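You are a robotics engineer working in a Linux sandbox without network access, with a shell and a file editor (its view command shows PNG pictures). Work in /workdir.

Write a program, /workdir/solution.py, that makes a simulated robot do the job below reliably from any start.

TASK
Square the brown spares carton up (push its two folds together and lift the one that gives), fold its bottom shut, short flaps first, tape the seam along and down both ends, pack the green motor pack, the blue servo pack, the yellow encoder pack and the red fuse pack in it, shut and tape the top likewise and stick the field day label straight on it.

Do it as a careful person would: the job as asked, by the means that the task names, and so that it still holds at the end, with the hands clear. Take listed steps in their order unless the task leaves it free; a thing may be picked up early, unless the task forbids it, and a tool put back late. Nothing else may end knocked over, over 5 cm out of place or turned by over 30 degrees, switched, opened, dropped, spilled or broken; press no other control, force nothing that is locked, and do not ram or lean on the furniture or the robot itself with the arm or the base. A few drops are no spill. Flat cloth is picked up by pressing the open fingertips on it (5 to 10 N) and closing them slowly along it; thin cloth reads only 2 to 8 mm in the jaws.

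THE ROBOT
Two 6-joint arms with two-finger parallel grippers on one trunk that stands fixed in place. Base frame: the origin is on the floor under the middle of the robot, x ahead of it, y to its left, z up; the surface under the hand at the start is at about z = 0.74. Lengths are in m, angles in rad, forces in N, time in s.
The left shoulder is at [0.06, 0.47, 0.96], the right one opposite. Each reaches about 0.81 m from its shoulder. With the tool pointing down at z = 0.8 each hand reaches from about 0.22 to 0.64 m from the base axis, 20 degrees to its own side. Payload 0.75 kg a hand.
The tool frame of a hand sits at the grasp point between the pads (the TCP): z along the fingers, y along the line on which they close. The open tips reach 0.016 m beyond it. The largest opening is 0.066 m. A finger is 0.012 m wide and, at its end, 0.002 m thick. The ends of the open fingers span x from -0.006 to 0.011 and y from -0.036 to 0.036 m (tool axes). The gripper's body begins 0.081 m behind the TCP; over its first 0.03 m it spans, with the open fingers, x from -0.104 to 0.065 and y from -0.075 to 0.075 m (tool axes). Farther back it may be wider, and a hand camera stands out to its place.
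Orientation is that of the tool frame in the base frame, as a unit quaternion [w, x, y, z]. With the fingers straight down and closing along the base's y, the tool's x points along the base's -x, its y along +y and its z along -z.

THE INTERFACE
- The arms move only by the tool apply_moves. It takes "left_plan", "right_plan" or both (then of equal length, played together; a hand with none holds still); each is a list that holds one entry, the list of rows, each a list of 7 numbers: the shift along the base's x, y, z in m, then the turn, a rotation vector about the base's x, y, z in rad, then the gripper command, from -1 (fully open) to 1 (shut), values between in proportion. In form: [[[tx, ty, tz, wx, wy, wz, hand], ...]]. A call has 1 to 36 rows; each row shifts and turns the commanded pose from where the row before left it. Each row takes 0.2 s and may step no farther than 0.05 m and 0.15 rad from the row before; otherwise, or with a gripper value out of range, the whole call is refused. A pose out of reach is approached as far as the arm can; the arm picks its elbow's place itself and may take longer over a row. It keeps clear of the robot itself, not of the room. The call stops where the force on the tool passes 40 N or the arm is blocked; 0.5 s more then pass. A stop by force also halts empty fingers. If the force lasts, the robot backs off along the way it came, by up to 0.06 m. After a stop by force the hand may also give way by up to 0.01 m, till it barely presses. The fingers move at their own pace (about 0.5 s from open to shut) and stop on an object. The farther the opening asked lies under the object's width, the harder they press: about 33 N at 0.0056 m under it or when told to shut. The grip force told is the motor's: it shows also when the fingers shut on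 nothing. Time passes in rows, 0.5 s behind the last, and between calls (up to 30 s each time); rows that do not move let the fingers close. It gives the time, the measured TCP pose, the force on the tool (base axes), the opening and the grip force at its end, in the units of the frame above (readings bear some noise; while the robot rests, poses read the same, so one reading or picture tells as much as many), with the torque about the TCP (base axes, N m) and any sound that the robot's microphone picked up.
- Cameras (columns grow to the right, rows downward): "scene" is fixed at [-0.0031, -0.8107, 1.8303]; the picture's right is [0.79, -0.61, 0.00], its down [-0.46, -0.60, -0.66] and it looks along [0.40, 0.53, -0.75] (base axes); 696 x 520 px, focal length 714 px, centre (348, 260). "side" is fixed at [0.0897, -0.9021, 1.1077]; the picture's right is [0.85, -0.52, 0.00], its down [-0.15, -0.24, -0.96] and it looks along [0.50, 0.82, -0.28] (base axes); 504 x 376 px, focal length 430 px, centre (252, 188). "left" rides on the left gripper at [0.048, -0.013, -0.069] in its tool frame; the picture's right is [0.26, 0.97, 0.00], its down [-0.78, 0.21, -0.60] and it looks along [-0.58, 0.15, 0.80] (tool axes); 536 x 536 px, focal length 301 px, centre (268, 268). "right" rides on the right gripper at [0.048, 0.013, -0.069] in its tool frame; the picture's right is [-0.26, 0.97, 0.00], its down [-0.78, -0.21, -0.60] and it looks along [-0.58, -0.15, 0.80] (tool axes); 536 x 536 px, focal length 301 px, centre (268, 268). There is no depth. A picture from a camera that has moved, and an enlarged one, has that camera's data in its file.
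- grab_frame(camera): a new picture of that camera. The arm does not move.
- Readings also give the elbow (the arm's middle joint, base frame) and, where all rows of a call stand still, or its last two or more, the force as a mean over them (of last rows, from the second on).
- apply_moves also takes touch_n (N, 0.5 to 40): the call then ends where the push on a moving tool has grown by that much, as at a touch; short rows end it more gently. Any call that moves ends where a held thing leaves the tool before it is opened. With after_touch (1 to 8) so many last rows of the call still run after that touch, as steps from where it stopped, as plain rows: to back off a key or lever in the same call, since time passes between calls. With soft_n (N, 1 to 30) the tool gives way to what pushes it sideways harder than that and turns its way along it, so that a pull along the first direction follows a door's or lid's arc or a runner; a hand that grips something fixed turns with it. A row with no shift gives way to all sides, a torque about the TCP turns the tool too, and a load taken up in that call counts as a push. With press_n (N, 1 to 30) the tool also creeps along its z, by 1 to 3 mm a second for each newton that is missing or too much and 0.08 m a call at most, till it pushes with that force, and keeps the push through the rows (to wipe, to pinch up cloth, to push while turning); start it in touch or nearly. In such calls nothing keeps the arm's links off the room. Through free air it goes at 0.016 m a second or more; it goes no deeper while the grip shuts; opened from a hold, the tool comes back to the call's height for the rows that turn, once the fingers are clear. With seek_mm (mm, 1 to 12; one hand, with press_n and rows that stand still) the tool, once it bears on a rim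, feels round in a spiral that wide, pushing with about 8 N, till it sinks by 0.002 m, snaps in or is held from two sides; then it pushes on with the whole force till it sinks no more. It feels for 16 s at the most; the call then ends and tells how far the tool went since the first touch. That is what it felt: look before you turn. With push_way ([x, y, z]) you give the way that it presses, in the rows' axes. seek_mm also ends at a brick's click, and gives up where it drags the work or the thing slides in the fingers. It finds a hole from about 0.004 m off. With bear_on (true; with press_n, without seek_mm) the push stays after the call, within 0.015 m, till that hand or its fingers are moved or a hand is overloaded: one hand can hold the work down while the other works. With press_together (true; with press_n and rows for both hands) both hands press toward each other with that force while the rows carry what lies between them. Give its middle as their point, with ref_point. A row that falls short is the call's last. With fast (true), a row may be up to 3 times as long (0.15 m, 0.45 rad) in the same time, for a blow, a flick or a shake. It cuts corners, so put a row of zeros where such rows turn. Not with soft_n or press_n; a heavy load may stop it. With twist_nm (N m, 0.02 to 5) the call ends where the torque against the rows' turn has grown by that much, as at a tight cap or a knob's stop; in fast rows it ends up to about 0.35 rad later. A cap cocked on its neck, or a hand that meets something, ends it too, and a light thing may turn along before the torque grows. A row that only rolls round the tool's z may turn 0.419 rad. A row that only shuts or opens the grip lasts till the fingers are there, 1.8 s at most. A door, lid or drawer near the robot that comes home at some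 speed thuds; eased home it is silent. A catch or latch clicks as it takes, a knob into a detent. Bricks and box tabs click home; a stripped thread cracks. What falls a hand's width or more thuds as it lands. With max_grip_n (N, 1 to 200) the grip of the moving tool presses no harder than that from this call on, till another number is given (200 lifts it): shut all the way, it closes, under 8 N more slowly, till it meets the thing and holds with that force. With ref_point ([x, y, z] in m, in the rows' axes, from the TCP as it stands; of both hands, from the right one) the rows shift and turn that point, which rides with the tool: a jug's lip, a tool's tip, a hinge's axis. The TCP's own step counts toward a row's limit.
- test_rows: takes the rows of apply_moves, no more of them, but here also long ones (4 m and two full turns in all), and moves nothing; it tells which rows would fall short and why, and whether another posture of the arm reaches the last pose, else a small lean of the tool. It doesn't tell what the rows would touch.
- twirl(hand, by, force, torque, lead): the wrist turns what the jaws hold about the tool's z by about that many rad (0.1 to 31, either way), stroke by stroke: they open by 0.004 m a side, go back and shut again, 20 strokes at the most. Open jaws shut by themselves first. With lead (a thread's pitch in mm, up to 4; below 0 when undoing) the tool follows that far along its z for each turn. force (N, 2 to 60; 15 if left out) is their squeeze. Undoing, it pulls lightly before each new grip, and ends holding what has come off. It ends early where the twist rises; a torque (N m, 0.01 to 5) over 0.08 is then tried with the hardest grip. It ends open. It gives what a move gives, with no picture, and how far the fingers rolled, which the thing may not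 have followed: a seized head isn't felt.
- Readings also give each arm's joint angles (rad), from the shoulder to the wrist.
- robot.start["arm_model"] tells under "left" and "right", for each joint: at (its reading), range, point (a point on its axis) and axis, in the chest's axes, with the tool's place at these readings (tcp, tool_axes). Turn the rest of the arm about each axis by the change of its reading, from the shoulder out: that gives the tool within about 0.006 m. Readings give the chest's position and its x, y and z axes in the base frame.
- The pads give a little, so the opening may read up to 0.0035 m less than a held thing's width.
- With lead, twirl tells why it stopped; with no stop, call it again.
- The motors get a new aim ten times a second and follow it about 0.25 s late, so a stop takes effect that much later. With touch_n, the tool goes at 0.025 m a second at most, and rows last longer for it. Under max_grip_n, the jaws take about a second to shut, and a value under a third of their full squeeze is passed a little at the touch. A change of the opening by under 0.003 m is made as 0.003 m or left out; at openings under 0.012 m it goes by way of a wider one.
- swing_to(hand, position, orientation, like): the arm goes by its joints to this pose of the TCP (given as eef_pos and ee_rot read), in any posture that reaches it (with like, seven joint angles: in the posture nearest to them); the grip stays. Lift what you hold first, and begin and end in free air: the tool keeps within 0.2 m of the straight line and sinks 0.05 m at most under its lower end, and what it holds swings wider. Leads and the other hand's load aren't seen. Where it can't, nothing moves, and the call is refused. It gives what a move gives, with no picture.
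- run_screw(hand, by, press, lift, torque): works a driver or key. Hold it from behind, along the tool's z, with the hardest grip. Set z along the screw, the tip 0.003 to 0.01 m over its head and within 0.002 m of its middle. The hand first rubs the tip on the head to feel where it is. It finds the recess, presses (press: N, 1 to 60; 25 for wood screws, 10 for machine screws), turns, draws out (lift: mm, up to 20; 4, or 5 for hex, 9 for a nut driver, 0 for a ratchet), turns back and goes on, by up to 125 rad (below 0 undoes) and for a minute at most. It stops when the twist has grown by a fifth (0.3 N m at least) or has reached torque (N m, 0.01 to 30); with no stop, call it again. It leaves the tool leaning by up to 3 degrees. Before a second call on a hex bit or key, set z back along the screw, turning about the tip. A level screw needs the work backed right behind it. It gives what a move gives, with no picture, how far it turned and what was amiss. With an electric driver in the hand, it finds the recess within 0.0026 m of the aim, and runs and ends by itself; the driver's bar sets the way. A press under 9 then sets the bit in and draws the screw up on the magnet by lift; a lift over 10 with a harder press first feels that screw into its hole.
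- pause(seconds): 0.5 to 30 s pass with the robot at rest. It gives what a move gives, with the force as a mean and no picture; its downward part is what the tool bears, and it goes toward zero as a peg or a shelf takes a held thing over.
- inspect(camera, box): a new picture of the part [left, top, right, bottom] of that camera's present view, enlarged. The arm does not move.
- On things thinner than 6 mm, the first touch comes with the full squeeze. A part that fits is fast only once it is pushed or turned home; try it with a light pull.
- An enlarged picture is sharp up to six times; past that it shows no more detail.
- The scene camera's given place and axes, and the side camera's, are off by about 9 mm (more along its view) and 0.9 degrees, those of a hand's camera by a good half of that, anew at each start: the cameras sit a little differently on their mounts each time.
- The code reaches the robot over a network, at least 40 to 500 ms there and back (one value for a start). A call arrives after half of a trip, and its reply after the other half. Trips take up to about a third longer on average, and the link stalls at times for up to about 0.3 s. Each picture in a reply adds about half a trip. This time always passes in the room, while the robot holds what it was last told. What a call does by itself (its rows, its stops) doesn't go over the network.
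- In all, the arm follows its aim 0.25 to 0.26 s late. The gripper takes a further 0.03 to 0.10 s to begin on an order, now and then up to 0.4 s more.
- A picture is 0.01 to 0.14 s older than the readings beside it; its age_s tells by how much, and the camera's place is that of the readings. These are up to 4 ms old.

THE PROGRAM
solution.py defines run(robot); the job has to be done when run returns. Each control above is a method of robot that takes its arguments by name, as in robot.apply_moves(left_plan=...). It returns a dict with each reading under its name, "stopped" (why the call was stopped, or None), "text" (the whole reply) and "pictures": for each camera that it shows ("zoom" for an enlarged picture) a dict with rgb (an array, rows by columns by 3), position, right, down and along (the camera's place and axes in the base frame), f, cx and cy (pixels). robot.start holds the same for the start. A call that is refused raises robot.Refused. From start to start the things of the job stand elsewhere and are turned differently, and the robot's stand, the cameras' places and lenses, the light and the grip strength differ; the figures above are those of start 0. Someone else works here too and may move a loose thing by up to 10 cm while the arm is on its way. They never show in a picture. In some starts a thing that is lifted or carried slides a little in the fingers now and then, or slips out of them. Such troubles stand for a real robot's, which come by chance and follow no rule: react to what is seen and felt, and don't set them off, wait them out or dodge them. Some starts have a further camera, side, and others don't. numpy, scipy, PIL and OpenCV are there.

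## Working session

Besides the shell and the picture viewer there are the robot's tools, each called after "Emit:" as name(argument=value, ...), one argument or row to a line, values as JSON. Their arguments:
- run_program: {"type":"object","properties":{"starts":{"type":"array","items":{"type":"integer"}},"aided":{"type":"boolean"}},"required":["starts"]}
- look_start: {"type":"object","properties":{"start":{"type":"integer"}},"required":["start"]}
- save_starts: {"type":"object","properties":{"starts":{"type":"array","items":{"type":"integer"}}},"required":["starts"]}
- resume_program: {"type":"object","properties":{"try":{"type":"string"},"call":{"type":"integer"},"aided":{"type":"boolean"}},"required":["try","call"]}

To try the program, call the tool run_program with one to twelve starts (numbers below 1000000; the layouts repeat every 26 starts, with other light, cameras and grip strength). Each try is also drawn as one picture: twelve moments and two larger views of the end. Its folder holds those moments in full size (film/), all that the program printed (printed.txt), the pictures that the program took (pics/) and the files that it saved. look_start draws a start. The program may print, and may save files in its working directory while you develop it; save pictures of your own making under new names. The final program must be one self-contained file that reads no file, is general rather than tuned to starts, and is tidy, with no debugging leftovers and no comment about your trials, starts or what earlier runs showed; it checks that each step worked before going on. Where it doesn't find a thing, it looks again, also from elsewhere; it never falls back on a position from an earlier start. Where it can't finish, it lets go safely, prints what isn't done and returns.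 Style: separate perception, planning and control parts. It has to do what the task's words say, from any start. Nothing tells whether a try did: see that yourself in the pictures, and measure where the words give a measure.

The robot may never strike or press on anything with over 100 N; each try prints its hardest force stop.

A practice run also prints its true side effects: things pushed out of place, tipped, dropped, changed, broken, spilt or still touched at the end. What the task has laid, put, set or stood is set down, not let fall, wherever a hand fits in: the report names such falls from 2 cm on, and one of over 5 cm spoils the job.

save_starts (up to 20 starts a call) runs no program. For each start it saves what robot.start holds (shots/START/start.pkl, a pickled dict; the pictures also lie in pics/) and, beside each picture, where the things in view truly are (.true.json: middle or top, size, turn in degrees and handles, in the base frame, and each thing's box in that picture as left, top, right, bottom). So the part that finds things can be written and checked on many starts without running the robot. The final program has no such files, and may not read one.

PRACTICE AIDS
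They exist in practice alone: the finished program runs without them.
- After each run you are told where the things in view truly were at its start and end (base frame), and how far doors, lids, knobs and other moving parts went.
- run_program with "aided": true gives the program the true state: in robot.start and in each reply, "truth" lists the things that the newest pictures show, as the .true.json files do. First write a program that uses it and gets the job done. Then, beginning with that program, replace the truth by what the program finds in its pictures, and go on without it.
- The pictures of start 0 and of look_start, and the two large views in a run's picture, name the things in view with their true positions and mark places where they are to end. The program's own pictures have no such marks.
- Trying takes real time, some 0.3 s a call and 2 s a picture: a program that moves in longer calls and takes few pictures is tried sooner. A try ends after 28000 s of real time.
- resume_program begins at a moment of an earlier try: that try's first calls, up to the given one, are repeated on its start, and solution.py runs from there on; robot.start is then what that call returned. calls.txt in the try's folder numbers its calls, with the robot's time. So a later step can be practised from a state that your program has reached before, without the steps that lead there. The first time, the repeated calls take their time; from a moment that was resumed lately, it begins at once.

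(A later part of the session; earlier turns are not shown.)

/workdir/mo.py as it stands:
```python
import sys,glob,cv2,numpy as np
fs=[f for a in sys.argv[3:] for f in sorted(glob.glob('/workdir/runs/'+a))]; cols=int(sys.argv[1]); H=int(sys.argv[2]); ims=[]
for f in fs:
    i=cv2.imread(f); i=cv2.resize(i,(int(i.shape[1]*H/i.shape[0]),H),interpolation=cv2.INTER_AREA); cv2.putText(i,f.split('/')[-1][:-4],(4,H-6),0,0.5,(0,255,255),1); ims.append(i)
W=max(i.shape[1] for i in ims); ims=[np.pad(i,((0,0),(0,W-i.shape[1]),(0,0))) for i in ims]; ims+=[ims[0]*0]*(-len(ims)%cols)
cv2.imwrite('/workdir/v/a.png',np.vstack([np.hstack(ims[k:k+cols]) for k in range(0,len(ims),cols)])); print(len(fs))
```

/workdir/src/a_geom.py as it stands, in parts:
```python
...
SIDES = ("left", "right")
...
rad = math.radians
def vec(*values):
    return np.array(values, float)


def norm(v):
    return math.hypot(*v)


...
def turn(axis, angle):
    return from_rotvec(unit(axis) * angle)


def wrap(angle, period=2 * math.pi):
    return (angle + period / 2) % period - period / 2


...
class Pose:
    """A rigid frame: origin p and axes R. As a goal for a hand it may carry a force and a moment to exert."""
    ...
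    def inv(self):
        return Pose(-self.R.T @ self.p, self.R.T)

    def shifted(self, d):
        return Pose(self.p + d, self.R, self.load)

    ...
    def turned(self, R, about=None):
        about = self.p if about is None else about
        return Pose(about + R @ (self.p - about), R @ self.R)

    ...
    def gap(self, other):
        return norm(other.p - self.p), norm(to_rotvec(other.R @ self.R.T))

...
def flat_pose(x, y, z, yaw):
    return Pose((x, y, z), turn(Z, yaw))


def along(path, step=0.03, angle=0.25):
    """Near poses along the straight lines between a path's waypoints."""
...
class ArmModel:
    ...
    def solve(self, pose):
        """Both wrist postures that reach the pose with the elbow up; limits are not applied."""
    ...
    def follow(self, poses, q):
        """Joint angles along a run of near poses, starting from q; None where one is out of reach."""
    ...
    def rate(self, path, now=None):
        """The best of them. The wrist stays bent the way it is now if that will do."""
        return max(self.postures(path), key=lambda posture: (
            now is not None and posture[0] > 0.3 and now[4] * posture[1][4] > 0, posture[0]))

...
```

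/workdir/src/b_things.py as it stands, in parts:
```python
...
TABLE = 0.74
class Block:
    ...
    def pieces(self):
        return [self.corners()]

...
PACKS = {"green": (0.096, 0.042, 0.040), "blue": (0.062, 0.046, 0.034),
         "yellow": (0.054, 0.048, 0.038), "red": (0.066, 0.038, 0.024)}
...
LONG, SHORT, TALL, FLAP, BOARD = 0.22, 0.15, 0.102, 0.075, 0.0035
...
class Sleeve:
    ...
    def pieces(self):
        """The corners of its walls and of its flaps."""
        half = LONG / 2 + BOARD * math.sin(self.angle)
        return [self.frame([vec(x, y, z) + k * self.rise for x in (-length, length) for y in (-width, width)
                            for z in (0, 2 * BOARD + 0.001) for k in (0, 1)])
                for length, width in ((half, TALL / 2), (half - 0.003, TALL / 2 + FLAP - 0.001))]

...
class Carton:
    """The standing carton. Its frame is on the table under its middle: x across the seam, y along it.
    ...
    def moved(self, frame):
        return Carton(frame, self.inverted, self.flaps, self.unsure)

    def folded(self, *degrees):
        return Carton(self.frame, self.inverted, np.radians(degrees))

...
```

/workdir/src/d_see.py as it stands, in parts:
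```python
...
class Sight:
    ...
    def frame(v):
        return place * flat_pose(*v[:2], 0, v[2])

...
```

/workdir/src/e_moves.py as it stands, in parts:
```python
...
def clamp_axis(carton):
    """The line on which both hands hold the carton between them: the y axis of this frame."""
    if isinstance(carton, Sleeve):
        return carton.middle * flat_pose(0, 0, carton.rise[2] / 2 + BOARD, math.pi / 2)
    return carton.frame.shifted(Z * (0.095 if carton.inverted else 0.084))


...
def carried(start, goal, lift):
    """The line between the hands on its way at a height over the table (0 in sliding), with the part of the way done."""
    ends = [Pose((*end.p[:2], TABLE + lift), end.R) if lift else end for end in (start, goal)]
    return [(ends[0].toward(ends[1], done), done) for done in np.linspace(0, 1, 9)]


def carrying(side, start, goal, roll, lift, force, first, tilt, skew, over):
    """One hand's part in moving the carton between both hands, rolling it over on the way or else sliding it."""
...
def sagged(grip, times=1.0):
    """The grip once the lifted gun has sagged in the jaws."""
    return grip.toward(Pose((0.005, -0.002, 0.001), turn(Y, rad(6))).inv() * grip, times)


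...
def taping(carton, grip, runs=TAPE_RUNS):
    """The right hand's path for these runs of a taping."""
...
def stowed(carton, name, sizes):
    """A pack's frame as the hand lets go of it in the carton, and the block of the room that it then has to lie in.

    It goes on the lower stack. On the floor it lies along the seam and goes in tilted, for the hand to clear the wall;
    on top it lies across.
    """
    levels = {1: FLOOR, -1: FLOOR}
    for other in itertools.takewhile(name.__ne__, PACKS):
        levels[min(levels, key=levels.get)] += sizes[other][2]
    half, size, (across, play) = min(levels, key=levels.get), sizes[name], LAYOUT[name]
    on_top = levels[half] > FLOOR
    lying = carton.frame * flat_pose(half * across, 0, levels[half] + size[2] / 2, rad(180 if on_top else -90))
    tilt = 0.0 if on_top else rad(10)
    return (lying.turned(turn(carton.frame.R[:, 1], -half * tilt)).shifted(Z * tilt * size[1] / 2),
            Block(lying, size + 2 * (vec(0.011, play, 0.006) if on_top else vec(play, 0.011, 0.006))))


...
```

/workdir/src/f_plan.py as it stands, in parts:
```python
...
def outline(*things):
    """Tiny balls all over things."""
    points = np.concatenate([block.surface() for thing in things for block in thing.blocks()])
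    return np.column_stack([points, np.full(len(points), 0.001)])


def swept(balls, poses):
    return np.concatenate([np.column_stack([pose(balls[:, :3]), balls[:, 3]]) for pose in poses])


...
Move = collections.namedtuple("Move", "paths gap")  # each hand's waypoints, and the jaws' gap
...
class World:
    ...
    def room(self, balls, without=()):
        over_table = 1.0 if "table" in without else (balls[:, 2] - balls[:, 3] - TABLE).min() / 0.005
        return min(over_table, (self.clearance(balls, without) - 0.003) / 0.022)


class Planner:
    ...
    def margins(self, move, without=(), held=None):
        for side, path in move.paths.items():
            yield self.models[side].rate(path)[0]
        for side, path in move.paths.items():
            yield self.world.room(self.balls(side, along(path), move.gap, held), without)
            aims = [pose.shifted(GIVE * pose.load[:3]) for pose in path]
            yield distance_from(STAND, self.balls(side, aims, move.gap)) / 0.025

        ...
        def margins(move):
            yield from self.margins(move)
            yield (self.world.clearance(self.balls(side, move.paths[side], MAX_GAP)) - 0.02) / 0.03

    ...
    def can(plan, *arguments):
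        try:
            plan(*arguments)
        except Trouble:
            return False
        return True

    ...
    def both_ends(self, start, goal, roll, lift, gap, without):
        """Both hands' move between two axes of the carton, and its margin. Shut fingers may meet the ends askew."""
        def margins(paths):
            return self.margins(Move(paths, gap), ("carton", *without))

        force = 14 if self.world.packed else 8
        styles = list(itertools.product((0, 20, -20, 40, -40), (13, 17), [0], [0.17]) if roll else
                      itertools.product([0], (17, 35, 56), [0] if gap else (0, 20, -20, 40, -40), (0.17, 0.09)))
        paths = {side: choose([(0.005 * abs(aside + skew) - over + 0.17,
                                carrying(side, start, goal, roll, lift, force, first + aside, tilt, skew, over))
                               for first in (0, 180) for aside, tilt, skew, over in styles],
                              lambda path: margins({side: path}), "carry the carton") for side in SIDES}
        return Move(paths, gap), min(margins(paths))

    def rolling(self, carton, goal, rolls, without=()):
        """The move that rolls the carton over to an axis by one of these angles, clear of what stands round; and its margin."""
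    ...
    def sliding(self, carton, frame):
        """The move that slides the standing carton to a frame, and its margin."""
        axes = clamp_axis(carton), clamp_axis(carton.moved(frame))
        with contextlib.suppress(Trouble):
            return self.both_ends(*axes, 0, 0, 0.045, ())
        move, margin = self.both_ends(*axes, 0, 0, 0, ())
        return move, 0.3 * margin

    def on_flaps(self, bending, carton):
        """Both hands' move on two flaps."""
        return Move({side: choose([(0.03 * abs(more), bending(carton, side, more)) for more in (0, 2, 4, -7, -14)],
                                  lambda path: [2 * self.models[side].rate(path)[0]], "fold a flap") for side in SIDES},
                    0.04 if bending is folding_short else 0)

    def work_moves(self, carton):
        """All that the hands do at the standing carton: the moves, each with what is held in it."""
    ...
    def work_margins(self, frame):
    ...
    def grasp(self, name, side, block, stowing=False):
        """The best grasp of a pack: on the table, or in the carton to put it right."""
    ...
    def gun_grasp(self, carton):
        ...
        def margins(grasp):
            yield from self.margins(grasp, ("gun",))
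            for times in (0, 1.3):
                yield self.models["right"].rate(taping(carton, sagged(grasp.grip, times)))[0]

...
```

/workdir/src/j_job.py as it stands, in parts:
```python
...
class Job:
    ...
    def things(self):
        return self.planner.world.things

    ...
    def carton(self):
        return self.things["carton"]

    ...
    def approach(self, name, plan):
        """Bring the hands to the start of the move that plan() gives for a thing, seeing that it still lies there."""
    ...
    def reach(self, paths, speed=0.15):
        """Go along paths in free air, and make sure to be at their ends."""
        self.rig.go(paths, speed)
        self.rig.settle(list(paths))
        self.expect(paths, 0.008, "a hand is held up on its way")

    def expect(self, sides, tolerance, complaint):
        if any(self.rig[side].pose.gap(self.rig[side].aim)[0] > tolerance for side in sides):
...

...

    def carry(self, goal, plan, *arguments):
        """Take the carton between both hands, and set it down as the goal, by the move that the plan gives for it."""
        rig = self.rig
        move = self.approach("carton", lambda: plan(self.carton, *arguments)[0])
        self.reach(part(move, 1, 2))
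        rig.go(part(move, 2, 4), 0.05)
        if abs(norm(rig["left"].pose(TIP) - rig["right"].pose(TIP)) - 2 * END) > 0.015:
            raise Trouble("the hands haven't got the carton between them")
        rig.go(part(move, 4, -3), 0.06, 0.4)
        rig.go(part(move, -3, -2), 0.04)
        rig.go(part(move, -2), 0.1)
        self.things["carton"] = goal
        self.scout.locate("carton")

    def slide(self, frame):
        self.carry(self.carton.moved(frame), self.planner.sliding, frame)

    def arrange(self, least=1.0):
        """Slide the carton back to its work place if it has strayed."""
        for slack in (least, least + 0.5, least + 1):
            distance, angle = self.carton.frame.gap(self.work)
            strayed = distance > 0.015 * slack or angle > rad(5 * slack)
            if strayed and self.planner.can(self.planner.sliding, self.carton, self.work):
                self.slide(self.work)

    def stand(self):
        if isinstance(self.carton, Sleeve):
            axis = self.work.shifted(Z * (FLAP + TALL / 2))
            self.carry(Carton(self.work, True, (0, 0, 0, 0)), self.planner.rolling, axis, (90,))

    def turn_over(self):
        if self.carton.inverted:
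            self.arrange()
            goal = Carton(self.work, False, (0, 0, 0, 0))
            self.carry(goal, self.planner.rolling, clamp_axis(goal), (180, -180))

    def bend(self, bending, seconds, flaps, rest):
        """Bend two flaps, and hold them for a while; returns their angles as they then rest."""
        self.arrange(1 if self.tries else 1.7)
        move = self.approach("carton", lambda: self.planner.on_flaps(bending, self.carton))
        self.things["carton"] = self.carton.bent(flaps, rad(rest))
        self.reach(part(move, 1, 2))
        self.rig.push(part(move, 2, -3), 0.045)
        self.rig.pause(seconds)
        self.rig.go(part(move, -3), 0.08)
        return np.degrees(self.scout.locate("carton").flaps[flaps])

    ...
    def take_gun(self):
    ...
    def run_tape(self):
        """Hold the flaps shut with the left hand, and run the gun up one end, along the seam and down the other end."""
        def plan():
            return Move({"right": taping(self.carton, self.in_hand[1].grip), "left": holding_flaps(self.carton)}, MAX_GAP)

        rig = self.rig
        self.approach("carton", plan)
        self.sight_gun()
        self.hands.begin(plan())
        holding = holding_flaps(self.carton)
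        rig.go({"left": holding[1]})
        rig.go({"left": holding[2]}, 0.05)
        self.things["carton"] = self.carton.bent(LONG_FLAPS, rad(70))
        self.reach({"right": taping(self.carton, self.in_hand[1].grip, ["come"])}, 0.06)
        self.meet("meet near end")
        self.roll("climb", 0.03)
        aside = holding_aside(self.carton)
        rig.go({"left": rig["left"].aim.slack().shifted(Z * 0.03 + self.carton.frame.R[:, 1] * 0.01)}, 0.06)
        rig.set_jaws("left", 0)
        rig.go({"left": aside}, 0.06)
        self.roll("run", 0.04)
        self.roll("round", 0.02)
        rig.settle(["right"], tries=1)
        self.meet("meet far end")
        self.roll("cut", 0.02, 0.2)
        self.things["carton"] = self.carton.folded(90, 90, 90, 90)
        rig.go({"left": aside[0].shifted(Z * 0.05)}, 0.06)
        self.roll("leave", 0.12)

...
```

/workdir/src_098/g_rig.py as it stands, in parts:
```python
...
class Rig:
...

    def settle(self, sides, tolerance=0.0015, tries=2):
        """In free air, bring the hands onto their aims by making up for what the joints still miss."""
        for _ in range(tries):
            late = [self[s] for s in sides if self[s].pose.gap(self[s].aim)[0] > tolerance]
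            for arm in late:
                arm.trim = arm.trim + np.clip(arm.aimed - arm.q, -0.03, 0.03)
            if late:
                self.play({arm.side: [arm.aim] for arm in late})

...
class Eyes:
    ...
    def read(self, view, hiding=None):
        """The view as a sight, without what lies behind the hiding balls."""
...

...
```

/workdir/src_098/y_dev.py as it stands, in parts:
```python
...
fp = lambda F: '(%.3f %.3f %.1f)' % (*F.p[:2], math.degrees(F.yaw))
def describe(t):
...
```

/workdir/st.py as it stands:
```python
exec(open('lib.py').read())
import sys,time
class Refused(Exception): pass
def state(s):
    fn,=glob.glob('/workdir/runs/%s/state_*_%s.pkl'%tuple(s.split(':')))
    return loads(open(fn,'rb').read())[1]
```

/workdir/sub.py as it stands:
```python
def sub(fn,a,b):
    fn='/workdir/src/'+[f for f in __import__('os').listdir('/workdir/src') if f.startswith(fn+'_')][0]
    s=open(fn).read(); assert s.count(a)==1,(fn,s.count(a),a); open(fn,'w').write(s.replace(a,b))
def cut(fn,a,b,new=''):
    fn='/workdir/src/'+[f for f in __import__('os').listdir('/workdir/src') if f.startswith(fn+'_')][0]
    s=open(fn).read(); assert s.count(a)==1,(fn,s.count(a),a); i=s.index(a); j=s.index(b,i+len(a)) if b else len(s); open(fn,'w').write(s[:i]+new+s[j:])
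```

```bash
cd /workdir; cat > /tmp/t.py <<'E'
exec(open('st.py').read())
for s in ('102_start19:413','102_start23:391','102_start18:396'):
    J=state(s); P=J.planner; c=J.carton
    print(s,'work',fp(J.work),'carton',fp(c.frame),'edge',P.world.edge)
    print(' work margins',np.round(list(P.work_margins(J.work)),2))
    goal=Carton(J.work,False,(0,0,0,0)); ga=clamp_axis(goal)
    for nm,cc in (('now',c),('at work',c.moved(J.work))):
        start=clamp_axis(cc); balls=swept(outline(cc),[start.inv()])
        for roll in (180,-180):
            rooms={lift:round(P.world.room(swept(balls,[axis*Pose(R=turn(Y,rad(done*roll))) for axis,done in carried(start,ga,lift)]),('carton','table')),2) for lift in (0.16,0.19,0.22,0.25)}
            res={}
            for lift in rooms:
                m={}
                for side in SIDES:
                    best=(-9,)
                    for first in (0,180):
                        for aside,tilt in itertools.product((0,20,-20,40,-40),(13,17)):
                            path=carrying(side,start,ga,roll,lift,8,first+aside,tilt,0,0.17)
                            ms=np.round(list(P.margins(Move({side:path},0.045),('carton',))),2)
                            best=max(best,(ms.min(),tuple(ms.tolist()),first+aside,tilt))
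                    m[side]=best[1:]
                print('  ',nm,roll,lift,rooms[lift],m)
    for n,t in P.world.things.items(): print('   ',n,describe(t))
E
python3 /tmp/t.py
```

```text
102_start19:413 work (0.430 -0.140 35.0) carton (0.434 -0.131 39.9) edge 0.33200000000000013
 work margins [ 0.21  1.    1.05  6.23  6.31  0.29  4.47  4.08  0.49  4.9   4.47  0.72  0.28  7.81  6.25 11.83 11.    0.65  3.02  9.07 10.04  7.78  6.3   0.62  3.29  7.92  7.16  7.16
  6.42  0.6   4.2   5.35  0.47  1.15  1.2   0.54  1.59  1.6   1.18  1.49  6.19  4.85 10.82 10.5   0.77  4.01  4.18  8.68  4.2   3.55  0.86  2.99  3.8   6.17  3.67  3.35
  2.42  5.73  8.31  1.05  4.61  7.57  3.39  7.23  6.48  2.34  7.65  8.65  0.18]
   now 180 0.16 1.0 {'left': ((1.92, 0.81, 0.94), 220, 17), 'right': ((-0.6, 0.35, 8.2), -40, 13)}
   now 180 0.19 1.0 {'left': ((1.92, 0.81, 0.94), 220, 17), 'right': ((-0.47, 0.35, 8.2), -40, 13)}
   now 180 0.22 1.0 {'left': ((1.61, 0.81, 0.94), 220, 17), 'right': ((-0.47, 0.35, 8.2), -40, 13)}
   now 180 0.25 1.0 {'left': ((1.19, 0.81, 0.94), 220, 17), 'right': ((-0.47, 0.35, 8.2), -40, 13)}
   now -180 0.16 1.0 {'left': ((1.87, 1.28, 1.45), 40, 17), 'right': ((-0.65, 0.52, 8.02), 140, 13)}
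   now -180 0.19 1.0 {'left': ((1.87, 1.4, 1.45), 40, 17), 'right': ((-0.63, 0.52, 8.02), 140, 13)}
   now -180 0.22 1.0 {'left': ((1.73, 1.4, 1.45), 40, 17), 'right': ((-0.63, 0.52, 8.02), 140, 13)}
   now -180 0.25 1.0 {'left': ((1.34, 1.4, 1.45), 40, 17), 'right': ((-0.63, 0.52, 8.02), 140, 13)}
   at work 180 0.16 1.0 {'left': ((1.92, 1.36, 1.49), 220, 17), 'right': ((-0.04, 0.35, 8.83), -40, 13)}
   at work 180 0.19 1.0 {'left': ((1.92, 1.44, 1.49), 220, 17), 'right': ((0.06, 0.08, 8.9), -20, 13)}
   at work 180 0.22 1.0 {'left': ((1.59, 1.44, 1.49), 220, 17), 'right': ((0.06, 0.08, 8.9), -20, 13)}
   at work 180 0.25 1.0 {'left': ((1.74, 1.28, 1.38), 220, 13), 'right': ((0.06, 0.08, 8.9), -20, 13)}
   at work -180 0.16 1.0 {'left': ((1.87, 1.36, 1.49), 40, 17), 'right': ((-0.04, 0.52, 8.97), 140, 13)}
   at work -180 0.19 1.0 {'left': ((1.87, 1.4, 1.49), 40, 17), 'right': ((0.16, 0.08, 9.02), 160, 13)}
   at work -180 0.22 1.0 {'left': ((1.59, 1.4, 1.49), 40, 17), 'right': ((0.16, 0.08, 9.02), 160, 13)}
   at work -180 0.25 1.0 {'left': ((1.74, 1.28, 1.38), 40, 13), 'right': ((0.09, 0.08, 9.02), 160, 13)}
    green block(0.543 0.441 175.8) h0.040
    blue block(0.542 0.215 106.7) h0.034
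    yellow block(0.442 0.307 -80.4) h0.038
    red block(0.399 0.418 -7.4) h0.024
    carton carton(0.434 -0.131 39.9) inv [90. 90. 90. 90.]
    gun (0.545 -0.494 27.2) up1 z[-0.5  0.9  0. ]
    feeder (0.616 0.089 -2.9)
102_start23:391 work (0.410 -0.140 35.0) carton (0.422 -0.138 38.9) edge 0.2920000000000001
 work margins [ 0.71  1.    0.84  5.78  5.63  0.4   4.46  4.05  0.5   4.88  4.42  1.11  0.97  7.07  5.6  10.77 10.22  0.79  3.03  8.38  9.52  7.17  5.77  0.52  3.32  7.64  6.53  6.57
  5.9   0.43  3.67  4.56  0.62  1.14  1.12  0.64  1.55  1.49  1.36  2.18  5.38  4.12  9.7   9.7   0.54  3.85  3.41  7.95  3.32  2.77  0.73  3.16  3.13  5.42  2.78  2.57
  2.58  5.73  7.55  1.65  4.61  6.77  3.33  6.35  5.71  2.51  6.8   7.86  0.39]
   now 180 0.16 1.0 {'left': ((1.94, 0.44, 0.6), 220, 17), 'right': ((-0.06, 0.85, 8.81), -20, 13)}
   now 180 0.19 1.0 {'left': ((1.94, 0.44, 0.6), 220, 17), 'right': ((-0.04, 0.85, 8.81), -20, 13)}
   now 180 0.22 1.0 {'left': ((1.72, 0.44, 0.6), 220, 17), 'right': ((-0.07, 1.69, 8.79), -40, 13)}
   now 180 0.25 1.0 {'left': ((1.3, 0.44, 0.6), 220, 17), 'right': ((-0.11, 1.69, 8.79), -40, 13)}
   now -180 0.16 1.0 {'left': ((0.85, 0.64, 1.19), 20, 17), 'right': ((-0.05, 3.04, 9.04), 160, 17)}
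   now -180 0.19 1.0 {'left': ((0.85, 1.08, 1.19), 20, 17), 'right': ((-0.01, 3.04, 9.04), 160, 17)}
   now -180 0.22 1.0 {'left': ((0.85, 1.08, 1.19), 20, 17), 'right': ((-0.09, 3.04, 9.04), 160, 17)}
   now -180 0.25 1.0 {'left': ((0.85, 1.08, 1.19), 20, 17), 'right': ((-0.15, 2.57, 8.68), 160, 13)}
   at work 180 0.16 1.0 {'left': ((0.82, 0.64, 1.21), 200, 17), 'right': ((0.36, 0.85, 9.36), -20, 13)}
   at work 180 0.19 1.0 {'left': ((0.82, 1.12, 1.21), 200, 17), 'right': ((0.29, 0.85, 9.36), -20, 13)}
   at work 180 0.22 1.0 {'left': ((0.82, 1.12, 1.21), 200, 17), 'right': ((0.21, 0.67, 9.15), 0, 13)}
   at work 180 0.25 1.0 {'left': ((0.82, 1.12, 1.21), 200, 17), 'right': ((0.12, 0.67, 9.15), 0, 13)}
   at work -180 0.16 1.0 {'left': ((0.85, 0.64, 1.19), 20, 17), 'right': ((0.36, 2.57, 9.47), 160, 13)}
   at work -180 0.19 1.0 {'left': ((0.85, 1.08, 1.19), 20, 17), 'right': ((0.29, 3.15, 9.24), 180, 13)}
   at work -180 0.22 1.0 {'left': ((0.85, 1.08, 1.19), 20, 17), 'right': ((0.21, 3.15, 9.24), 180, 13)}
   at work -180 0.25 1.0 {'left': ((0.85, 1.08, 1.19), 20, 17), 'right': ((0.12, 3.15, 9.24), 180, 13)}
    green block(0.384 0.340 -21.5) h0.040
    blue block(0.560 0.443 -5.3) h0.034
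    yellow block(0.469 0.224 136.5) h0.038
    red block(0.444 0.439 40.5) h0.024
    carton carton(0.422 -0.138 38.9) inv [90. 90. 90. 90.]
    gun (0.505 -0.565 9.6) up1 z[-0.2  1.   0. ]
    feeder (0.584 0.067 -0.3)
102_start18:396 work (0.430 -0.140 35.0) carton (0.425 -0.144 39.2) edge 0.2820000000000001
 work margins [ 1.46  1.    1.05  7.61  6.31  0.3   4.47  4.08  0.48  4.9   4.47  0.72  0.28  7.81  6.25 12.53 11.    0.65  2.97 10.6  10.04  7.78  6.3   0.62  3.24  8.55  7.16  7.16
  6.42  0.6   5.75  5.35  0.47  1.15  1.2   0.55  1.59  1.6   1.18  1.48  6.19  4.85 11.86 10.5   0.77  4.01  5.41  8.68  4.2   3.55  0.86  2.99  4.99  6.17  3.67  3.35
  2.42  5.73  8.31  1.05  4.61  7.57  3.39  7.23  6.48  2.34  9.46  8.65  0.26]
   now 180 0.16 1.0 {'left': ((1.96, 0.54, 0.6), -20, 17), 'right': ((-0.27, 0.05, 8.69), -40, 13)}
   now 180 0.19 1.0 {'left': ((1.96, 0.54, 0.6), -20, 17), 'right': ((-0.07, 0.6, 8.71), -20, 13)}
   now 180 0.22 1.0 {'left': ((1.69, 0.54, 0.6), -20, 17), 'right': ((-0.09, 0.05, 8.69), -40, 13)}
   now 180 0.25 1.0 {'left': ((1.33, 0.54, 0.6), -20, 17), 'right': ((-0.14, 0.05, 8.69), -40, 13)}
   now -180 0.16 1.0 {'left': ((1.87, 1.22, 1.23), 40, 17), 'right': ((-0.24, 0.78, 8.58), 160, 13)}
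   now -180 0.19 1.0 {'left': ((1.87, 1.26, 1.23), 40, 17), 'right': ((-0.09, 1.0, 8.95), 160, 17)}
   now -180 0.22 1.0 {'left': ((1.7, 1.26, 1.23), 40, 17), 'right': ((-0.17, 1.0, 8.95), 160, 17)}
   now -180 0.25 1.0 {'left': ((1.32, 1.26, 1.23), 40, 17), 'right': ((-0.18, 0.78, 8.58), 160, 13)}
   at work 180 0.16 1.0 {'left': ((1.92, 1.36, 1.49), 220, 17), 'right': ((-0.04, 0.6, 8.89), -20, 13)}
   at work 180 0.19 1.0 {'left': ((1.92, 1.44, 1.49), 220, 17), 'right': ((0.07, 0.6, 8.89), -20, 13)}
   at work 180 0.22 1.0 {'left': ((1.59, 1.44, 1.49), 220, 17), 'right': ((0.07, 0.6, 8.89), -20, 13)}
   at work 180 0.25 1.0 {'left': ((1.74, 1.28, 1.38), 220, 13), 'right': ((0.05, 0.6, 8.89), -20, 13)}
   at work -180 0.16 1.0 {'left': ((1.87, 1.36, 1.49), 40, 17), 'right': ((-0.04, 0.59, 9.01), 160, 13)}
   at work -180 0.19 1.0 {'left': ((1.87, 1.4, 1.49), 40, 17), 'right': ((0.16, 0.59, 9.01), 160, 13)}
   at work -180 0.22 1.0 {'left': ((1.59, 1.4, 1.49), 40, 17), 'right': ((0.13, 0.59, 9.01), 160, 13)}
   at work -180 0.25 1.0 {'left': ((1.74, 1.28, 1.38), 40, 13), 'right': ((0.05, 0.59, 9.01), 160, 13)}
    green block(0.362 0.460 -2.7) h0.040
    blue block(0.343 0.335 -70.6) h0.034
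    yellow block(0.442 0.360 164.3) h0.038
    red block(0.363 0.222 -85.2) h0.024
    carton carton(0.425 -0.144 39.2) inv [90. 90. 90. 90.]
    gun (0.506 -0.472 22.8) up1 z[-0.4  0.9  0. ]
    feeder (0.623 0.149 29.9)
```

```bash
cd /workdir; cat > t55.py <<'E'
exec(open('st.py').read())
def named(P,frame):
    cartons=[Carton(frame,inv,(0,0,0,0)) for inv in (True,False)]
    out={'edge':(cartons[1].pieces()[0][:,0].min()-P.world.edge+0.04)/0.04,'room':P.world.room(outline(cartons[1].folded(0,0,-90,-90)),('carton','table',*PACKS))}
    names=['hold','tape0','tape1','short','spread','long','g','b','y','r']
    for c in cartons:
        try:
            for nm,(move,held) in zip(names,P.work_moves(c)):
                ms=list(P.margins(move,('carton','gun',*PACKS),held)); S=list(move.paths)
                keys=[s[0]+'reach' for s in S]+[s[0]+k for s in S for k in ('room','stand')]
                for k,m in zip(keys,ms): out['%s%s.%s'%('I' if c.inverted else 'U',nm,k)]=m
        except Trouble: out[('I' if c.inverted else 'U')+'after_'+nm]=-1
    try: out['roll']=P.rolling(cartons[0],clamp_axis(cartons[1]),(180,-180),PACKS)[1]
    except Trouble: out['roll']=-1
    return out
if __name__=='__main__':
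    J=state(sys.argv[1]); P=J.planner
    for yaw in (20,25,30,35):
        for y in (-0.12,-0.14,-0.16,-0.18):
            for x in (0.39,0.41,0.43):
                o=named(P,flat_pose(x,y,TABLE,rad(yaw))); ks=sorted(o,key=o.get)[:4]
                print(yaw,y,x,' '.join('%s=%.2f'%(k,o[k]) for k in ks))
E
python3 t55.py 102_start18:396
```

```text
20 -0.12 0.39 Itape1.rreach=-1.08 Utape1.rreach=-1.07 Itape0.rreach=-1.05 Utape0.rreach=-1.04
20 -0.12 0.41 Itape1.rreach=-1.09 Utape1.rreach=-1.08 Itape0.rreach=-1.05 Utape0.rreach=-1.04
20 -0.12 0.43 Itape1.rreach=-1.09 Utape1.rreach=-1.08 Itape0.rreach=-1.05 Utape0.rreach=-1.05
20 -0.14 0.39 Itape1.rreach=-1.06 Utape1.rreach=-1.05 Itape0.rreach=-1.03 Utape0.rreach=-1.02
20 -0.14 0.41 Itape1.rreach=-1.07 Utape1.rreach=-1.06 Itape0.rreach=-1.03 Utape0.rreach=-1.02
20 -0.14 0.43 Itape1.rreach=-1.07 Utape1.rreach=-1.06 Itape0.rreach=-1.04 Utape0.rreach=-1.03
20 -0.16 0.39 Itape1.rreach=-1.04 Utape1.rreach=-1.03 Itape0.rreach=-1.01 Utape0.rreach=-1.00
20 -0.16 0.41 Itape1.rreach=-1.05 Utape1.rreach=-1.04 Itape0.rreach=-1.01 Utape0.rreach=-1.00
20 -0.16 0.43 Itape1.rreach=-1.05 Utape1.rreach=-1.04 Itape0.rreach=-1.02 Utape0.rreach=-1.01
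20 -0.18 0.39 Itape1.rreach=-1.02 Utape1.rreach=-1.01 Iafter_short=-1.00 roll=-1.00
20 -0.18 0.41 Itape1.rreach=-1.03 Utape1.rreach=-1.02 Ihold.lreach=-1.00 Iafter_short=-1.00
20 -0.18 0.43 Itape1.rreach=-1.03 Utape1.rreach=-1.02 Ihold.lreach=-1.01 Uhold.lreach=-1.01
25 -0.12 0.39 Itape1.rreach=-1.06 Utape1.rreach=-1.05 Itape0.rreach=-1.02 Utape0.rreach=-1.02
25 -0.12 0.41 Itape1.rreach=-1.06 Utape1.rreach=-1.05 Itape0.rreach=-1.03 Utape0.rreach=-1.02
25 -0.12 0.43 Itape1.rreach=-1.06 Utape1.rreach=-1.05 Itape0.rreach=-1.03 Utape0.rreach=-1.02
25 -0.14 0.39 Itape1.rreach=-1.04 Utape1.rreach=-1.03 Itape0.rreach=-1.00 roll=-1.00
25 -0.14 0.41 Itape1.rreach=-1.04 Utape1.rreach=-1.03 Itape0.rreach=-1.01 roll=-1.00
25 -0.14 0.43 Itape1.rreach=-1.04 Utape1.rreach=-1.03 Itape0.rreach=-1.01 roll=-1.00
25 -0.16 0.39 Itape1.rreach=-1.02 Utape1.rreach=-1.01 roll=-1.00 Itape0.rreach=0.40
25 -0.16 0.41 Itape1.rreach=-1.02 Utape1.rreach=-1.01 roll=-1.00 Ispread.lreach=0.20
25 -0.16 0.43 Itape1.rreach=-1.02 Utape1.rreach=-1.01 Iafter_short=-1.00 roll=-1.00
25 -0.18 0.39 roll=-1.00 Itape1.rreach=-1.00 Ispread.lreach=0.05 Utape1.rreach=0.28
25 -0.18 0.41 Itape1.rreach=-1.00 Iafter_short=-1.00 roll=-1.00 Utape1.rreach=0.22
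25 -0.18 0.43 Itape1.rreach=-1.00 Iafter_tape1=-1.00 roll=-1.00 Uhold.lreach=0.01
30 -0.12 0.39 Itape1.rreach=-1.03 Utape1.rreach=-1.02 roll=-1.00 Itape0.rreach=-1.00
30 -0.12 0.41 Itape1.rreach=-1.03 Utape1.rreach=-1.02 roll=-1.00 Itape0.rreach=-1.00
30 -0.12 0.43 Itape1.rreach=-1.03 Utape1.rreach=-1.02 roll=-1.00 Itape0.rreach=-1.00
30 -0.14 0.39 Itape1.rreach=-1.01 Utape1.rreach=-1.00 roll=-1.00 Ulong.lreach=0.55
30 -0.14 0.41 Itape1.rreach=-1.01 Utape1.rreach=-1.00 roll=-1.00 Ilong.lreach=0.49
30 -0.14 0.43 Itape1.rreach=-1.01 Utape1.rreach=-1.00 roll=-1.00 Ispread.lreach=0.65
30 -0.16 0.39 roll=-1.00 Itape1.rreach=0.15 Ilong.lreach=0.57 edge=0.58
30 -0.16 0.41 roll=-1.00 Itape1.rreach=0.13 Ispread.lreach=0.52 Utape1.rreach=0.57
30 -0.16 0.43 roll=-1.00 Itape1.rreach=0.07 Ispread.lreach=0.08 Utape1.rreach=0.51
30 -0.18 0.39 roll=-1.00 Ispread.lreach=0.35 edge=0.58 Ushort.lreach=0.58
30 -0.18 0.41 Iafter_short=-1.00 roll=-1.00 Ishort.lreach=0.36 Itape0.rreach=0.46
30 -0.18 0.43 Iafter_tape1=-1.00 roll=-1.00 Itape0.rreach=0.34 Ulong.lreach=0.36
35 -0.12 0.39 Itape1.rreach=-1.00 roll=-1.00 Utape1.rreach=0.15 Uhold.lreach=0.37
35 -0.12 0.41 Itape1.rreach=-1.00 Utape1.rreach=0.15 roll=0.38 Uspread.lreach=0.45
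35 -0.12 0.43 Itape1.rreach=-1.00 roll=0.04 Ishort.rreach=0.09 Utape1.rreach=0.13
35 -0.14 0.39 roll=-1.00 Uhold.lreach=0.28 edge=0.46 Ilong.lreach=0.49
35 -0.14 0.41 roll=-1.00 Itape0.rreach=0.40 Uhold.lreach=0.43 Itape1.rreach=0.51
35 -0.14 0.43 roll=0.16 Ishort.rreach=0.28 Itape0.rreach=0.30 Utape0.rreach=0.47
35 -0.16 0.39 roll=-1.00 Uhold.lreach=0.22 Itape0.rreach=0.30 Uspread.lreach=0.46
35 -0.16 0.41 roll=-1.00 Itape0.rreach=0.18 Utape0.rreach=0.41 Uhold.lreach=0.41
35 -0.16 0.43 roll=0.02 Itape0.rreach=0.10 Utape0.rreach=0.25 Utape1.rreach=0.34
35 -0.18 0.39 roll=-1.00 Itape0.rreach=0.07 Uhold.lreach=0.26 Utape1.rreach=0.31
35 -0.18 0.41 roll=-1.00 Itape0.rreach=-0.02 Utape0.rreach=0.18 Ispread.lreach=0.18
35 -0.18 0.43 Iafter_tape1=-1.00 roll=-1.00 Itape0.rreach=-0.05 Utape0.rreach=0.03
```

```bash
cd /workdir; cat > /tmp/t.py <<'E'
exec(open('st.py').read())
J=state('102_start18:396'); P=J.planner
def why(m,path):
    slack=m.upper+m.fore-max(norm(p.p-m.hand*p.R[:,2]-m.shoulder) for p in path)
    poses=along(path,0.05); o=[]
    for first in m.solve(poses[0]):
        tr=m.follow(poses,first)
        if tr is None: continue
        d=np.minimum(tr-m.limits[:,0],m.limits[:,1]-tr); k=np.unravel_index(d.argmin(),d.shape)
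        o.append((round(d.min(),2),'j%d@%d/%d'%(k[1],k[0],len(tr)),round(np.abs(tr[:,4]).min(),2)))
    return round(slack,3),max(o) if o else None
print(P.models['right'].limits)
for w in ((0.39,-0.16,30),(0.41,-0.14,35),(0.43,-0.14,40),(0.37,-0.18,30)):
    F=flat_pose(*w[:2],TABLE,rad(w[2])); start=clamp_axis(Carton(F,True,(0,0,0,0))); ga=clamp_axis(Carton(F,False,(0,0,0,0)))
    for roll in (180,-180):
        for tilt in (13,17,24,30,36):
                m={}
                for side in SIDES:
                    best=(-9,)
                    for first in (0,180):
                        for aside in (0,20,-20,40,-40):
                            path=carrying(side,start,ga,roll,0.16,8,first+aside,tilt,0,0.17)
                            ms=np.round(list(P.margins(Move({side:path},0.045),('carton',*PACKS))),2)
                            best=max(best,(ms.min(),tuple(ms.tolist()),first+aside,why(P.models[side],path)))
                    m[side]=best[1:]
                print(w,roll,tilt,m['left'],m['right'])
E
python3 /tmp/t.py | sed 's/np.float64//g'
```

```text
[[-3.045  3.054]
 [-1.808  1.222]
 [ 0.037  3.107]
 [-3.054  3.041]
 [-1.833  2.189]
 [-3.054  2.984]]
(0.39, -0.16, 30) 180 13 ((1.82, 0.38, 0.56), 220, (0.206, ((0.41), 'j1@26/32', (0.63)))) ((-0.91, -1.34, 9.33), 140, (0.09, ((-0.13), 'j5@6/32', (1.7))))
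(0.39, -0.16, 30) 180 17 ((0.93, 0.51, 1.14), 200, (0.207, ((0.24), 'j5@4/32', (0.41)))) ((-0.96, -1.32, 9.29), 140, (0.085, ((-0.14), 'j5@6/32', (1.65))))
(0.39, -0.16, 30) 180 24 ((1.16, 0.85, 0.88), -20, (0.2, ((0.52), 'j1@26/32', (0.33)))) ((-1.06, -0.76, 9.11), 160, (0.075, ((-0.16), 'j4@15/32', (1.51))))
(0.39, -0.16, 30) 180 30 ((0.55, 0.77, 1.18), 220, (0.19, ((0.49), 'j1@26/32', (0.21)))) ((0.57, -0.45, 9.42), 0, (0.066, ((0.16), 'j4@14/32', (1.49))))
(0.39, -0.16, 30) 180 36 ((-0.05, 1.16, 1.41), 20, (0.178, ((0.48), 'j3@27/32', (0.09)))) ((0.45, 0.32, 9.26), 0, (0.059, ((0.14), 'j4@14/32', (1.4))))
(0.39, -0.16, 30) -180 13 ((0.76, 0.37, 0.97), 20, (0.208, ((0.2), 'j5@27/32', (0.5)))) ((-1.02, -1.34, 9.58), 140, (0.087, ((-0.15), 'j5@26/32', (1.7))))
(0.39, -0.16, 30) -180 17 ((0.91, 0.51, 1.14), 20, (0.208, ((0.23), 'j5@27/32', (0.39)))) ((-1.07, -1.32, 9.37), 140, (0.082, ((-0.16), 'j5@26/32', (1.65))))
(0.39, -0.16, 30) -180 24 ((1.2, 0.87, 0.88), 160, (0.199, ((0.53), 'j1@26/32', (0.34)))) ((0.68, -0.64, 9.49), 180, (0.073, ((0.19), 'j4@18/32', (1.58))))
(0.39, -0.16, 30) -180 30 ((0.55, 0.77, 1.18), 40, (0.19, ((0.49), 'j1@26/32', (0.21)))) ((0.57, 0.14, 9.42), 180, (0.066, ((0.16), 'j4@18/32', (1.49))))
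(0.39, -0.16, 30) -180 36 ((-0.05, 1.16, 1.41), 200, (0.178, ((0.52), 'j3@4/32', (0.09)))) ((0.46, 0.61, 8.83), 160, (0.058, ((0.14), 'j4@17/32', (1.31))))
(0.41, -0.14, 35) 180 13 ((1.88, 0.38, 0.58), 220, (0.214, ((0.43), 'j1@26/32', (0.64)))) ((0.44, -0.13, 9.36), -20, (0.041, ((0.14), 'j1@27/32', (1.77))))
(0.41, -0.14, 35) 180 17 ((1.99, 0.55, 0.69), 220, (0.215, ((0.45), 'j1@26/32', (0.57)))) ((0.36, -0.26, 9.52), -20, (0.036, ((0.12), 'j4@15/32', (1.71))))
(0.41, -0.14, 35) 180 24 ((1.44, 0.8, 0.98), -20, (0.204, ((0.53), 'j1@26/32', (0.39)))) ((-0.42, 0.13, 9.4), -40, (0.026, ((-0.03), 'j5@6/32', (1.62))))
(0.41, -0.14, 35) 180 30 ((0.65, 0.88, 1.13), 220, (0.195, ((0.51), 'j1@26/32', (0.23)))) ((-0.01, -0.26, 9.2), 0, (0.02, ((0.05), 'j4@13/32', (1.57))))
(0.41, -0.14, 35) 180 36 ((0.0, 0.94, 1.49), 180, (0.18, ((0.33), 'j5@9/32', (0.1)))) ((-0.21, 0.45, 9.04), 0, (0.013, ((0.01), 'j4@13/32', (1.48))))
(0.41, -0.14, 35) -180 13 ((1.82, 0.37, 0.58), 40, (0.213, ((0.41), 'j1@26/32', (0.62)))) ((0.44, -0.13, 9.47), 160, (0.041, ((0.14), 'j1@16/32', (1.77))))
(0.41, -0.14, 35) -180 17 ((1.94, 0.49, 0.69), 40, (0.214, ((0.44), 'j1@26/32', (0.56)))) ((0.36, -0.23, 9.52), 160, (0.036, ((0.12), 'j4@17/32', (1.71))))
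(0.41, -0.14, 35) -180 24 ((1.44, 0.95, 1.11), 160, (0.202, ((0.53), 'j1@26/32', (0.39)))) ((0.18, -0.3, 9.37), 160, (0.027, ((0.09), 'j4@17/32', (1.59))))
(0.41, -0.14, 35) -180 30 ((0.65, 0.88, 1.13), 40, (0.195, ((0.51), 'j1@26/32', (0.23)))) ((-0.01, 0.24, 9.2), 180, (0.02, ((0.05), 'j4@19/32', (1.57))))
(0.41, -0.14, 35) -180 36 ((0.0, 0.94, 1.49), 0, (0.18, ((0.33), 'j5@23/32', (0.1)))) ((-0.21, 0.99, 9.04), 180, (0.013, ((0.01), 'j4@19/32', (1.48))))
(0.43, -0.14, 40) 180 13 ((1.57, 0.45, 0.66), 220, (0.202, ((0.36), 'j5@0/32', (0.63)))) ((-1.0, 1.02, 8.18), 160, (-0.0, None))
(0.43, -0.14, 40) 180 17 ((1.88, 0.6, 0.75), 220, (0.198, ((0.43), 'j5@0/32', (0.56)))) ((-1.01, 1.31, 8.16), 160, (-0.005, None))
(0.43, -0.14, 40) 180 24 ((1.52, 0.84, 0.94), 220, (0.188, ((0.47), 'j1@26/32', (0.4)))) ((-1.01, 1.33, 7.53), 160, (-0.014, None))
(0.43, -0.14, 40) 180 30 ((0.75, 1.05, 1.43), -20, (0.176, ((0.52), 'j1@26/32', (0.25)))) ((-1.02, 1.4, 7.3), 180, (-0.02, None))
(0.43, -0.14, 40) 180 36 ((0.01, 0.29, 0.76), -40, (0.162, ((0.45), 'j1@26/32', (0.1)))) ((-1.03, 1.22, 6.96), 180, (-0.026, None))
(0.43, -0.14, 40) -180 13 ((1.64, 0.44, 0.57), 40, (0.202, ((0.38), 'j5@31/32', (0.62)))) ((-1.0, 1.02, 8.18), 160, (-0.003, None))
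(0.43, -0.14, 40) -180 17 ((1.86, 0.54, 0.75), 40, (0.198, ((0.42), 'j1@26/32', (0.54)))) ((-1.01, 1.31, 8.03), 160, (-0.008, None))
(0.43, -0.14, 40) -180 24 ((1.49, 0.95, 1.12), 160, (0.185, ((0.5), 'j1@26/32', (0.4)))) ((-1.01, 1.23, 7.53), -20, (-0.014, None))
(0.43, -0.14, 40) -180 30 ((0.75, 1.05, 1.49), 160, (0.176, ((0.53), 'j1@26/32', (0.25)))) ((-1.02, 1.4, 6.91), 180, (-0.022, None))
(0.43, -0.14, 40) -180 36 ((0.01, 0.42, 0.85), 140, (0.162, ((0.46), 'j1@26/32', (0.1)))) ((-1.03, 1.22, 6.96), 0, (-0.026, None))
(0.37, -0.18, 30) 180 13 ((-0.24, -0.12, 0.01), 0, (0.198, ((0.0), 'j5@27/32', (0.46)))) ((-1.25, -1.65, 8.55), 140, (0.111, ((-0.2), 'j5@6/32', (1.7))))
(0.37, -0.18, 30) 180 17 ((-0.16, 0.38, 0.49), 0, (0.197, ((0.02), 'j5@27/32', (0.34)))) ((-1.29, -1.51, 8.51), 140, (0.106, ((-0.21), 'j5@6/32', (1.65))))
(0.37, -0.18, 30) 180 24 ((0.57, 0.06, 0.59), 200, (0.19, ((0.26), 'j5@4/32', (0.21)))) ((-1.04, -0.76, 8.37), 160, (0.097, ((-0.16), 'j4@16/32', (1.5))))
(0.37, -0.18, 30) 180 30 ((0.47, 0.23, 0.38), 220, (0.179, ((0.48), 'j1@26/32', (0.19)))) ((0.61, -0.45, 8.65), 0, (0.088, ((0.17), 'j4@14/32', (1.49))))
(0.37, -0.18, 30) 180 36 ((-0.12, 0.38, 0.89), 180, (0.165, ((0.35), 'j5@0/32', (0.08)))) ((0.5, 0.32, 8.48), 0, (0.081, ((0.15), 'j4@14/32', (1.41))))
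(0.37, -0.18, 30) -180 13 ((-0.22, 0.06, 0.18), 180, (0.198, ((0.01), 'j5@4/32', (0.47)))) ((-1.36, -1.65, 8.8), 140, (0.108, ((-0.22), 'j5@26/32', (1.7))))
(0.37, -0.18, 30) -180 17 ((-0.13, 0.55, 0.6), 180, (0.196, ((0.02), 'j5@4/32', (0.36)))) ((0.1, -1.51, 8.91), 220, (0.081, ((0.07), 'j4@0/32', (1.69))))
(0.37, -0.18, 30) -180 24 ((0.12, 0.75, 0.84), 180, (0.191, ((0.07), 'j5@4/32', (0.18)))) ((0.71, -0.64, 8.69), 180, (0.095, ((0.19), 'j4@18/32', (1.57))))
(0.37, -0.18, 30) -180 30 ((0.47, 0.23, 0.38), 40, (0.179, ((0.48), 'j1@26/32', (0.19)))) ((0.61, 0.14, 8.64), 180, (0.088, ((0.17), 'j4@18/32', (1.49))))
(0.37, -0.18, 30) -180 36 ((-0.12, 0.38, 0.84), 0, (0.165, ((0.32), 'j5@0/32', (0.08)))) ((0.53, 0.61, 8.03), 160, (0.08, ((0.16), 'j4@16/32', (1.31))))
```

```bash
cd /workdir; cat > /tmp/ed.py <<'E'
from sub import *
sub('f','''        styles = list(itertools.product((0, 20, -20, 40, -40), (13, 17), [0], [0.17]) if roll else''','''        styles = list(itertools.product((0, 20, -20, 40, -40), (13, 17, 24, 30, 36), [0], [0.17]) if roll else''')
sub('f','''(0.005 * abs(aside + skew) - over + 0.17,''','''(0.005 * abs(aside + skew) + 0.006 * tilt * bool(roll) - over,''')
E
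PYTHONPATH=. python3 /tmp/ed.py; time python3 t55.py 102_start18:396 | awk '$1>=30'
```

```text
30 -0.12 0.39 Itape1.rreach=-1.03 Utape1.rreach=-1.02 Itape0.rreach=-1.00 Utape0.rreach=0.24
30 -0.12 0.41 Itape1.rreach=-1.03 Utape1.rreach=-1.02 Itape0.rreach=-1.00 Utape0.rreach=0.23
30 -0.12 0.43 Itape1.rreach=-1.03 Utape1.rreach=-1.02 Itape0.rreach=-1.00 roll=0.14
30 -0.14 0.39 Itape1.rreach=-1.01 Utape1.rreach=-1.00 Ulong.lreach=0.55 roll=0.57
30 -0.14 0.41 Itape1.rreach=-1.01 Utape1.rreach=-1.00 roll=0.35 Ilong.lreach=0.49
30 -0.14 0.43 Itape1.rreach=-1.01 Utape1.rreach=-1.00 roll=0.15 Ispread.lreach=0.65
30 -0.16 0.39 Itape1.rreach=0.15 roll=0.45 Ilong.lreach=0.57 edge=0.58
30 -0.16 0.41 Itape1.rreach=0.13 roll=0.24 Ispread.lreach=0.52 Utape1.rreach=0.57
30 -0.16 0.43 Itape1.rreach=0.07 Ispread.lreach=0.08 roll=0.14 Utape1.rreach=0.51
30 -0.18 0.39 roll=0.33 Ispread.lreach=0.35 edge=0.58 Ushort.lreach=0.58
30 -0.18 0.41 Iafter_short=-1.00 roll=0.14 Ishort.lreach=0.36 Itape0.rreach=0.46
30 -0.18 0.43 Iafter_tape1=-1.00 roll=0.04 Itape0.rreach=0.34 Ulong.lreach=0.36
35 -0.12 0.39 Itape1.rreach=-1.00 Utape1.rreach=0.15 roll=0.35 Uhold.lreach=0.37
35 -0.12 0.41 Itape1.rreach=-1.00 Utape1.rreach=0.15 roll=0.38 Uspread.lreach=0.45
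35 -0.12 0.43 Itape1.rreach=-1.00 Ishort.rreach=0.09 roll=0.13 Utape1.rreach=0.13
35 -0.14 0.39 roll=0.25 Uhold.lreach=0.28 edge=0.46 Ilong.lreach=0.49
35 -0.14 0.41 roll=-1.00 Itape0.rreach=0.40 Uhold.lreach=0.43 Itape1.rreach=0.51
35 -0.14 0.43 roll=0.16 Ishort.rreach=0.28 Itape0.rreach=0.30 Utape0.rreach=0.47
35 -0.16 0.39 roll=0.14 Uhold.lreach=0.22 Itape0.rreach=0.30 Uspread.lreach=0.46
35 -0.16 0.41 roll=-1.00 Itape0.rreach=0.18 Utape0.rreach=0.41 Uhold.lreach=0.41
35 -0.16 0.43 roll=0.02 Itape0.rreach=0.10 Utape0.rreach=0.25 Utape1.rreach=0.34
35 -0.18 0.39 roll=0.02 Itape0.rreach=0.07 Uhold.lreach=0.26 Utape1.rreach=0.31
35 -0.18 0.41 roll=-1.00 Itape0.rreach=-0.02 Utape0.rreach=0.18 Ispread.lreach=0.18
35 -0.18 0.43 Iafter_tape1=-1.00 roll=-1.00 Itape0.rreach=-0.05 Utape0.rreach=0.03
real	1m29.279s
user	1m28.020s
sys	0m0.058s
```

```bash
cd /workdir; cat > /tmp/ed.py <<'E'
from sub import *
cut('j','    def arrange(self, least=1.0):','    def stand(self):','''    def arrange(self, plan, slack=1.0):
        """Slide the carton back to its work place if it has strayed, or if a plan for it fails where it stands.

        A carton that isn't quite square turns a little between the hands, which the next slide makes up for.
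        """
        planner, goal = self.planner, self.work
        for times in (slack, slack + 0.5, slack + 1):
            distance, angle = self.carton.frame.gap(self.work)
            if distance < 0.015 * times and angle < rad(5 * times) and planner.can(plan, self.carton):
                return
            if planner.can(planner.sliding, self.carton, goal):
                self.slide(goal)
                goal = goal.turned(turn(Z, np.clip(wrap(self.work.yaw - self.carton.frame.yaw), -0.06, 0.06)))

''')
sub('j','''            self.arrange()
            goal = Carton(self.work, False, (0, 0, 0, 0))
            self.carry(goal, self.planner.rolling, clamp_axis(goal), (180, -180))''','''            goal = Carton(self.work, False, (0, 0, 0, 0))
            plan = functools.partial(self.planner.rolling, goal=clamp_axis(goal), rolls=(180, -180))
            self.arrange(plan)
            self.carry(goal, plan)''')
sub('j','''            axis = self.work.shifted(Z * (FLAP + TALL / 2))
            self.carry(Carton(self.work, True, (0, 0, 0, 0)), self.planner.rolling, axis, (90,))''','''            axis = self.work.shifted(Z * (FLAP + TALL / 2))
            self.carry(Carton(self.work, True, (0, 0, 0, 0)), lambda sleeve: self.planner.rolling(sleeve, axis, (90,)))''')
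sub('j','''self.carry(self.carton.moved(frame), self.planner.sliding, frame)''','''self.carry(self.carton.moved(frame), lambda carton: self.planner.sliding(carton, frame))''')
sub('j','''    def carry(self, goal, plan, *arguments):''','''    def carry(self, goal, plan):''')
sub('j','''plan(self.carton, *arguments)[0])''','''plan(self.carton)[0])''')
sub('j','''        self.arrange(1 if self.tries else 1.7)
        move = self.approach("carton", lambda: self.planner.on_flaps(bending, self.carton))''','''        plan = functools.partial(self.planner.on_flaps, bending)
        self.arrange(plan, 1 if self.tries else 1.7)
        move = self.approach("carton", lambda: plan(self.carton))''')
sub('j','''            self.arrange()
            self.take_gun()''','''            self.arrange(self.planner.gun_grasp)
            self.take_gun()''')
sub('f','''rate(taping(carton, sagged(grasp.grip, times)))[0]''','''rate(taping(carton, sagged(grasp.grip, times)))[0] + 0.1''')
sub('g','''    def settle(self, sides, tolerance=0.0015, tries=2):
        """In free air, bring the hands onto their aims by making up for what the joints still miss."""
        for _ in range(tries):''','''    def settle(self, sides, tolerances=(0.0015, 0.003, 0.005)):
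        """In free air, bring the hands onto their aims by making up for what the joints still miss."""
        for tolerance in tolerances:''')
sub('j','''rig.settle(["right"], tries=1)''','''rig.settle(["right"], (0.0015,))''')
sub('j','''self.expect(paths, 0.008, "a hand is held up on its way")''','''self.expect(paths, 0.01, "a hand is held up on its way")''')
sub('e','''vec(0.011, play, 0.006) if on_top else vec(play, 0.011, 0.006)''','''vec(0.011, play, 0.009) if on_top else vec(play, 0.011, 0.009)''')
E
PYTHONPATH=. python3 /tmp/ed.py; ls runs/102_start18/s_* runs/102_start24/s_* | tr '\n' ' '; python3 mo.py 4 400 "102_start18/s_*end*" "102_start24/s_*end*"
```

```text
runs/102_start18/s_139_fail.png runs/102_start18/s_167_fail.png runs/102_start18/s_228_c.png runs/102_start18/s_255_c.png runs/102_start18/s_291_c.png runs/102_start18/s_319_c.png runs/102_start18/s_389_end.png runs/102_start18/s_390_fail.png runs/102_start18/s_397_fail.png runs/102_start18/s_405_fail.png runs/102_start18/s_413_fail.png runs/102_start24/s_257_c.png runs/102_start24/s_285_c.png runs/102_start24/s_322_c.png runs/102_start24/s_351_c.png runs/102_start24/s_418_end.png runs/102_start24/s_419_fail.png runs/102_start24/s_488_end.png runs/102_start24/s_490_end.png runs/102_start24/s_510_c.png runs/102_start24/s_536_c.png runs/102_start24/s_566_c.png runs/102_start24/s_657_fail.png runs/102_start24/s_808_c.png runs/102_start24/s_840_c.png runs/102_start24/s_908_end.png runs/102_start24/s_910_end.png runs/102_start24/s_947_c.png 6
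```

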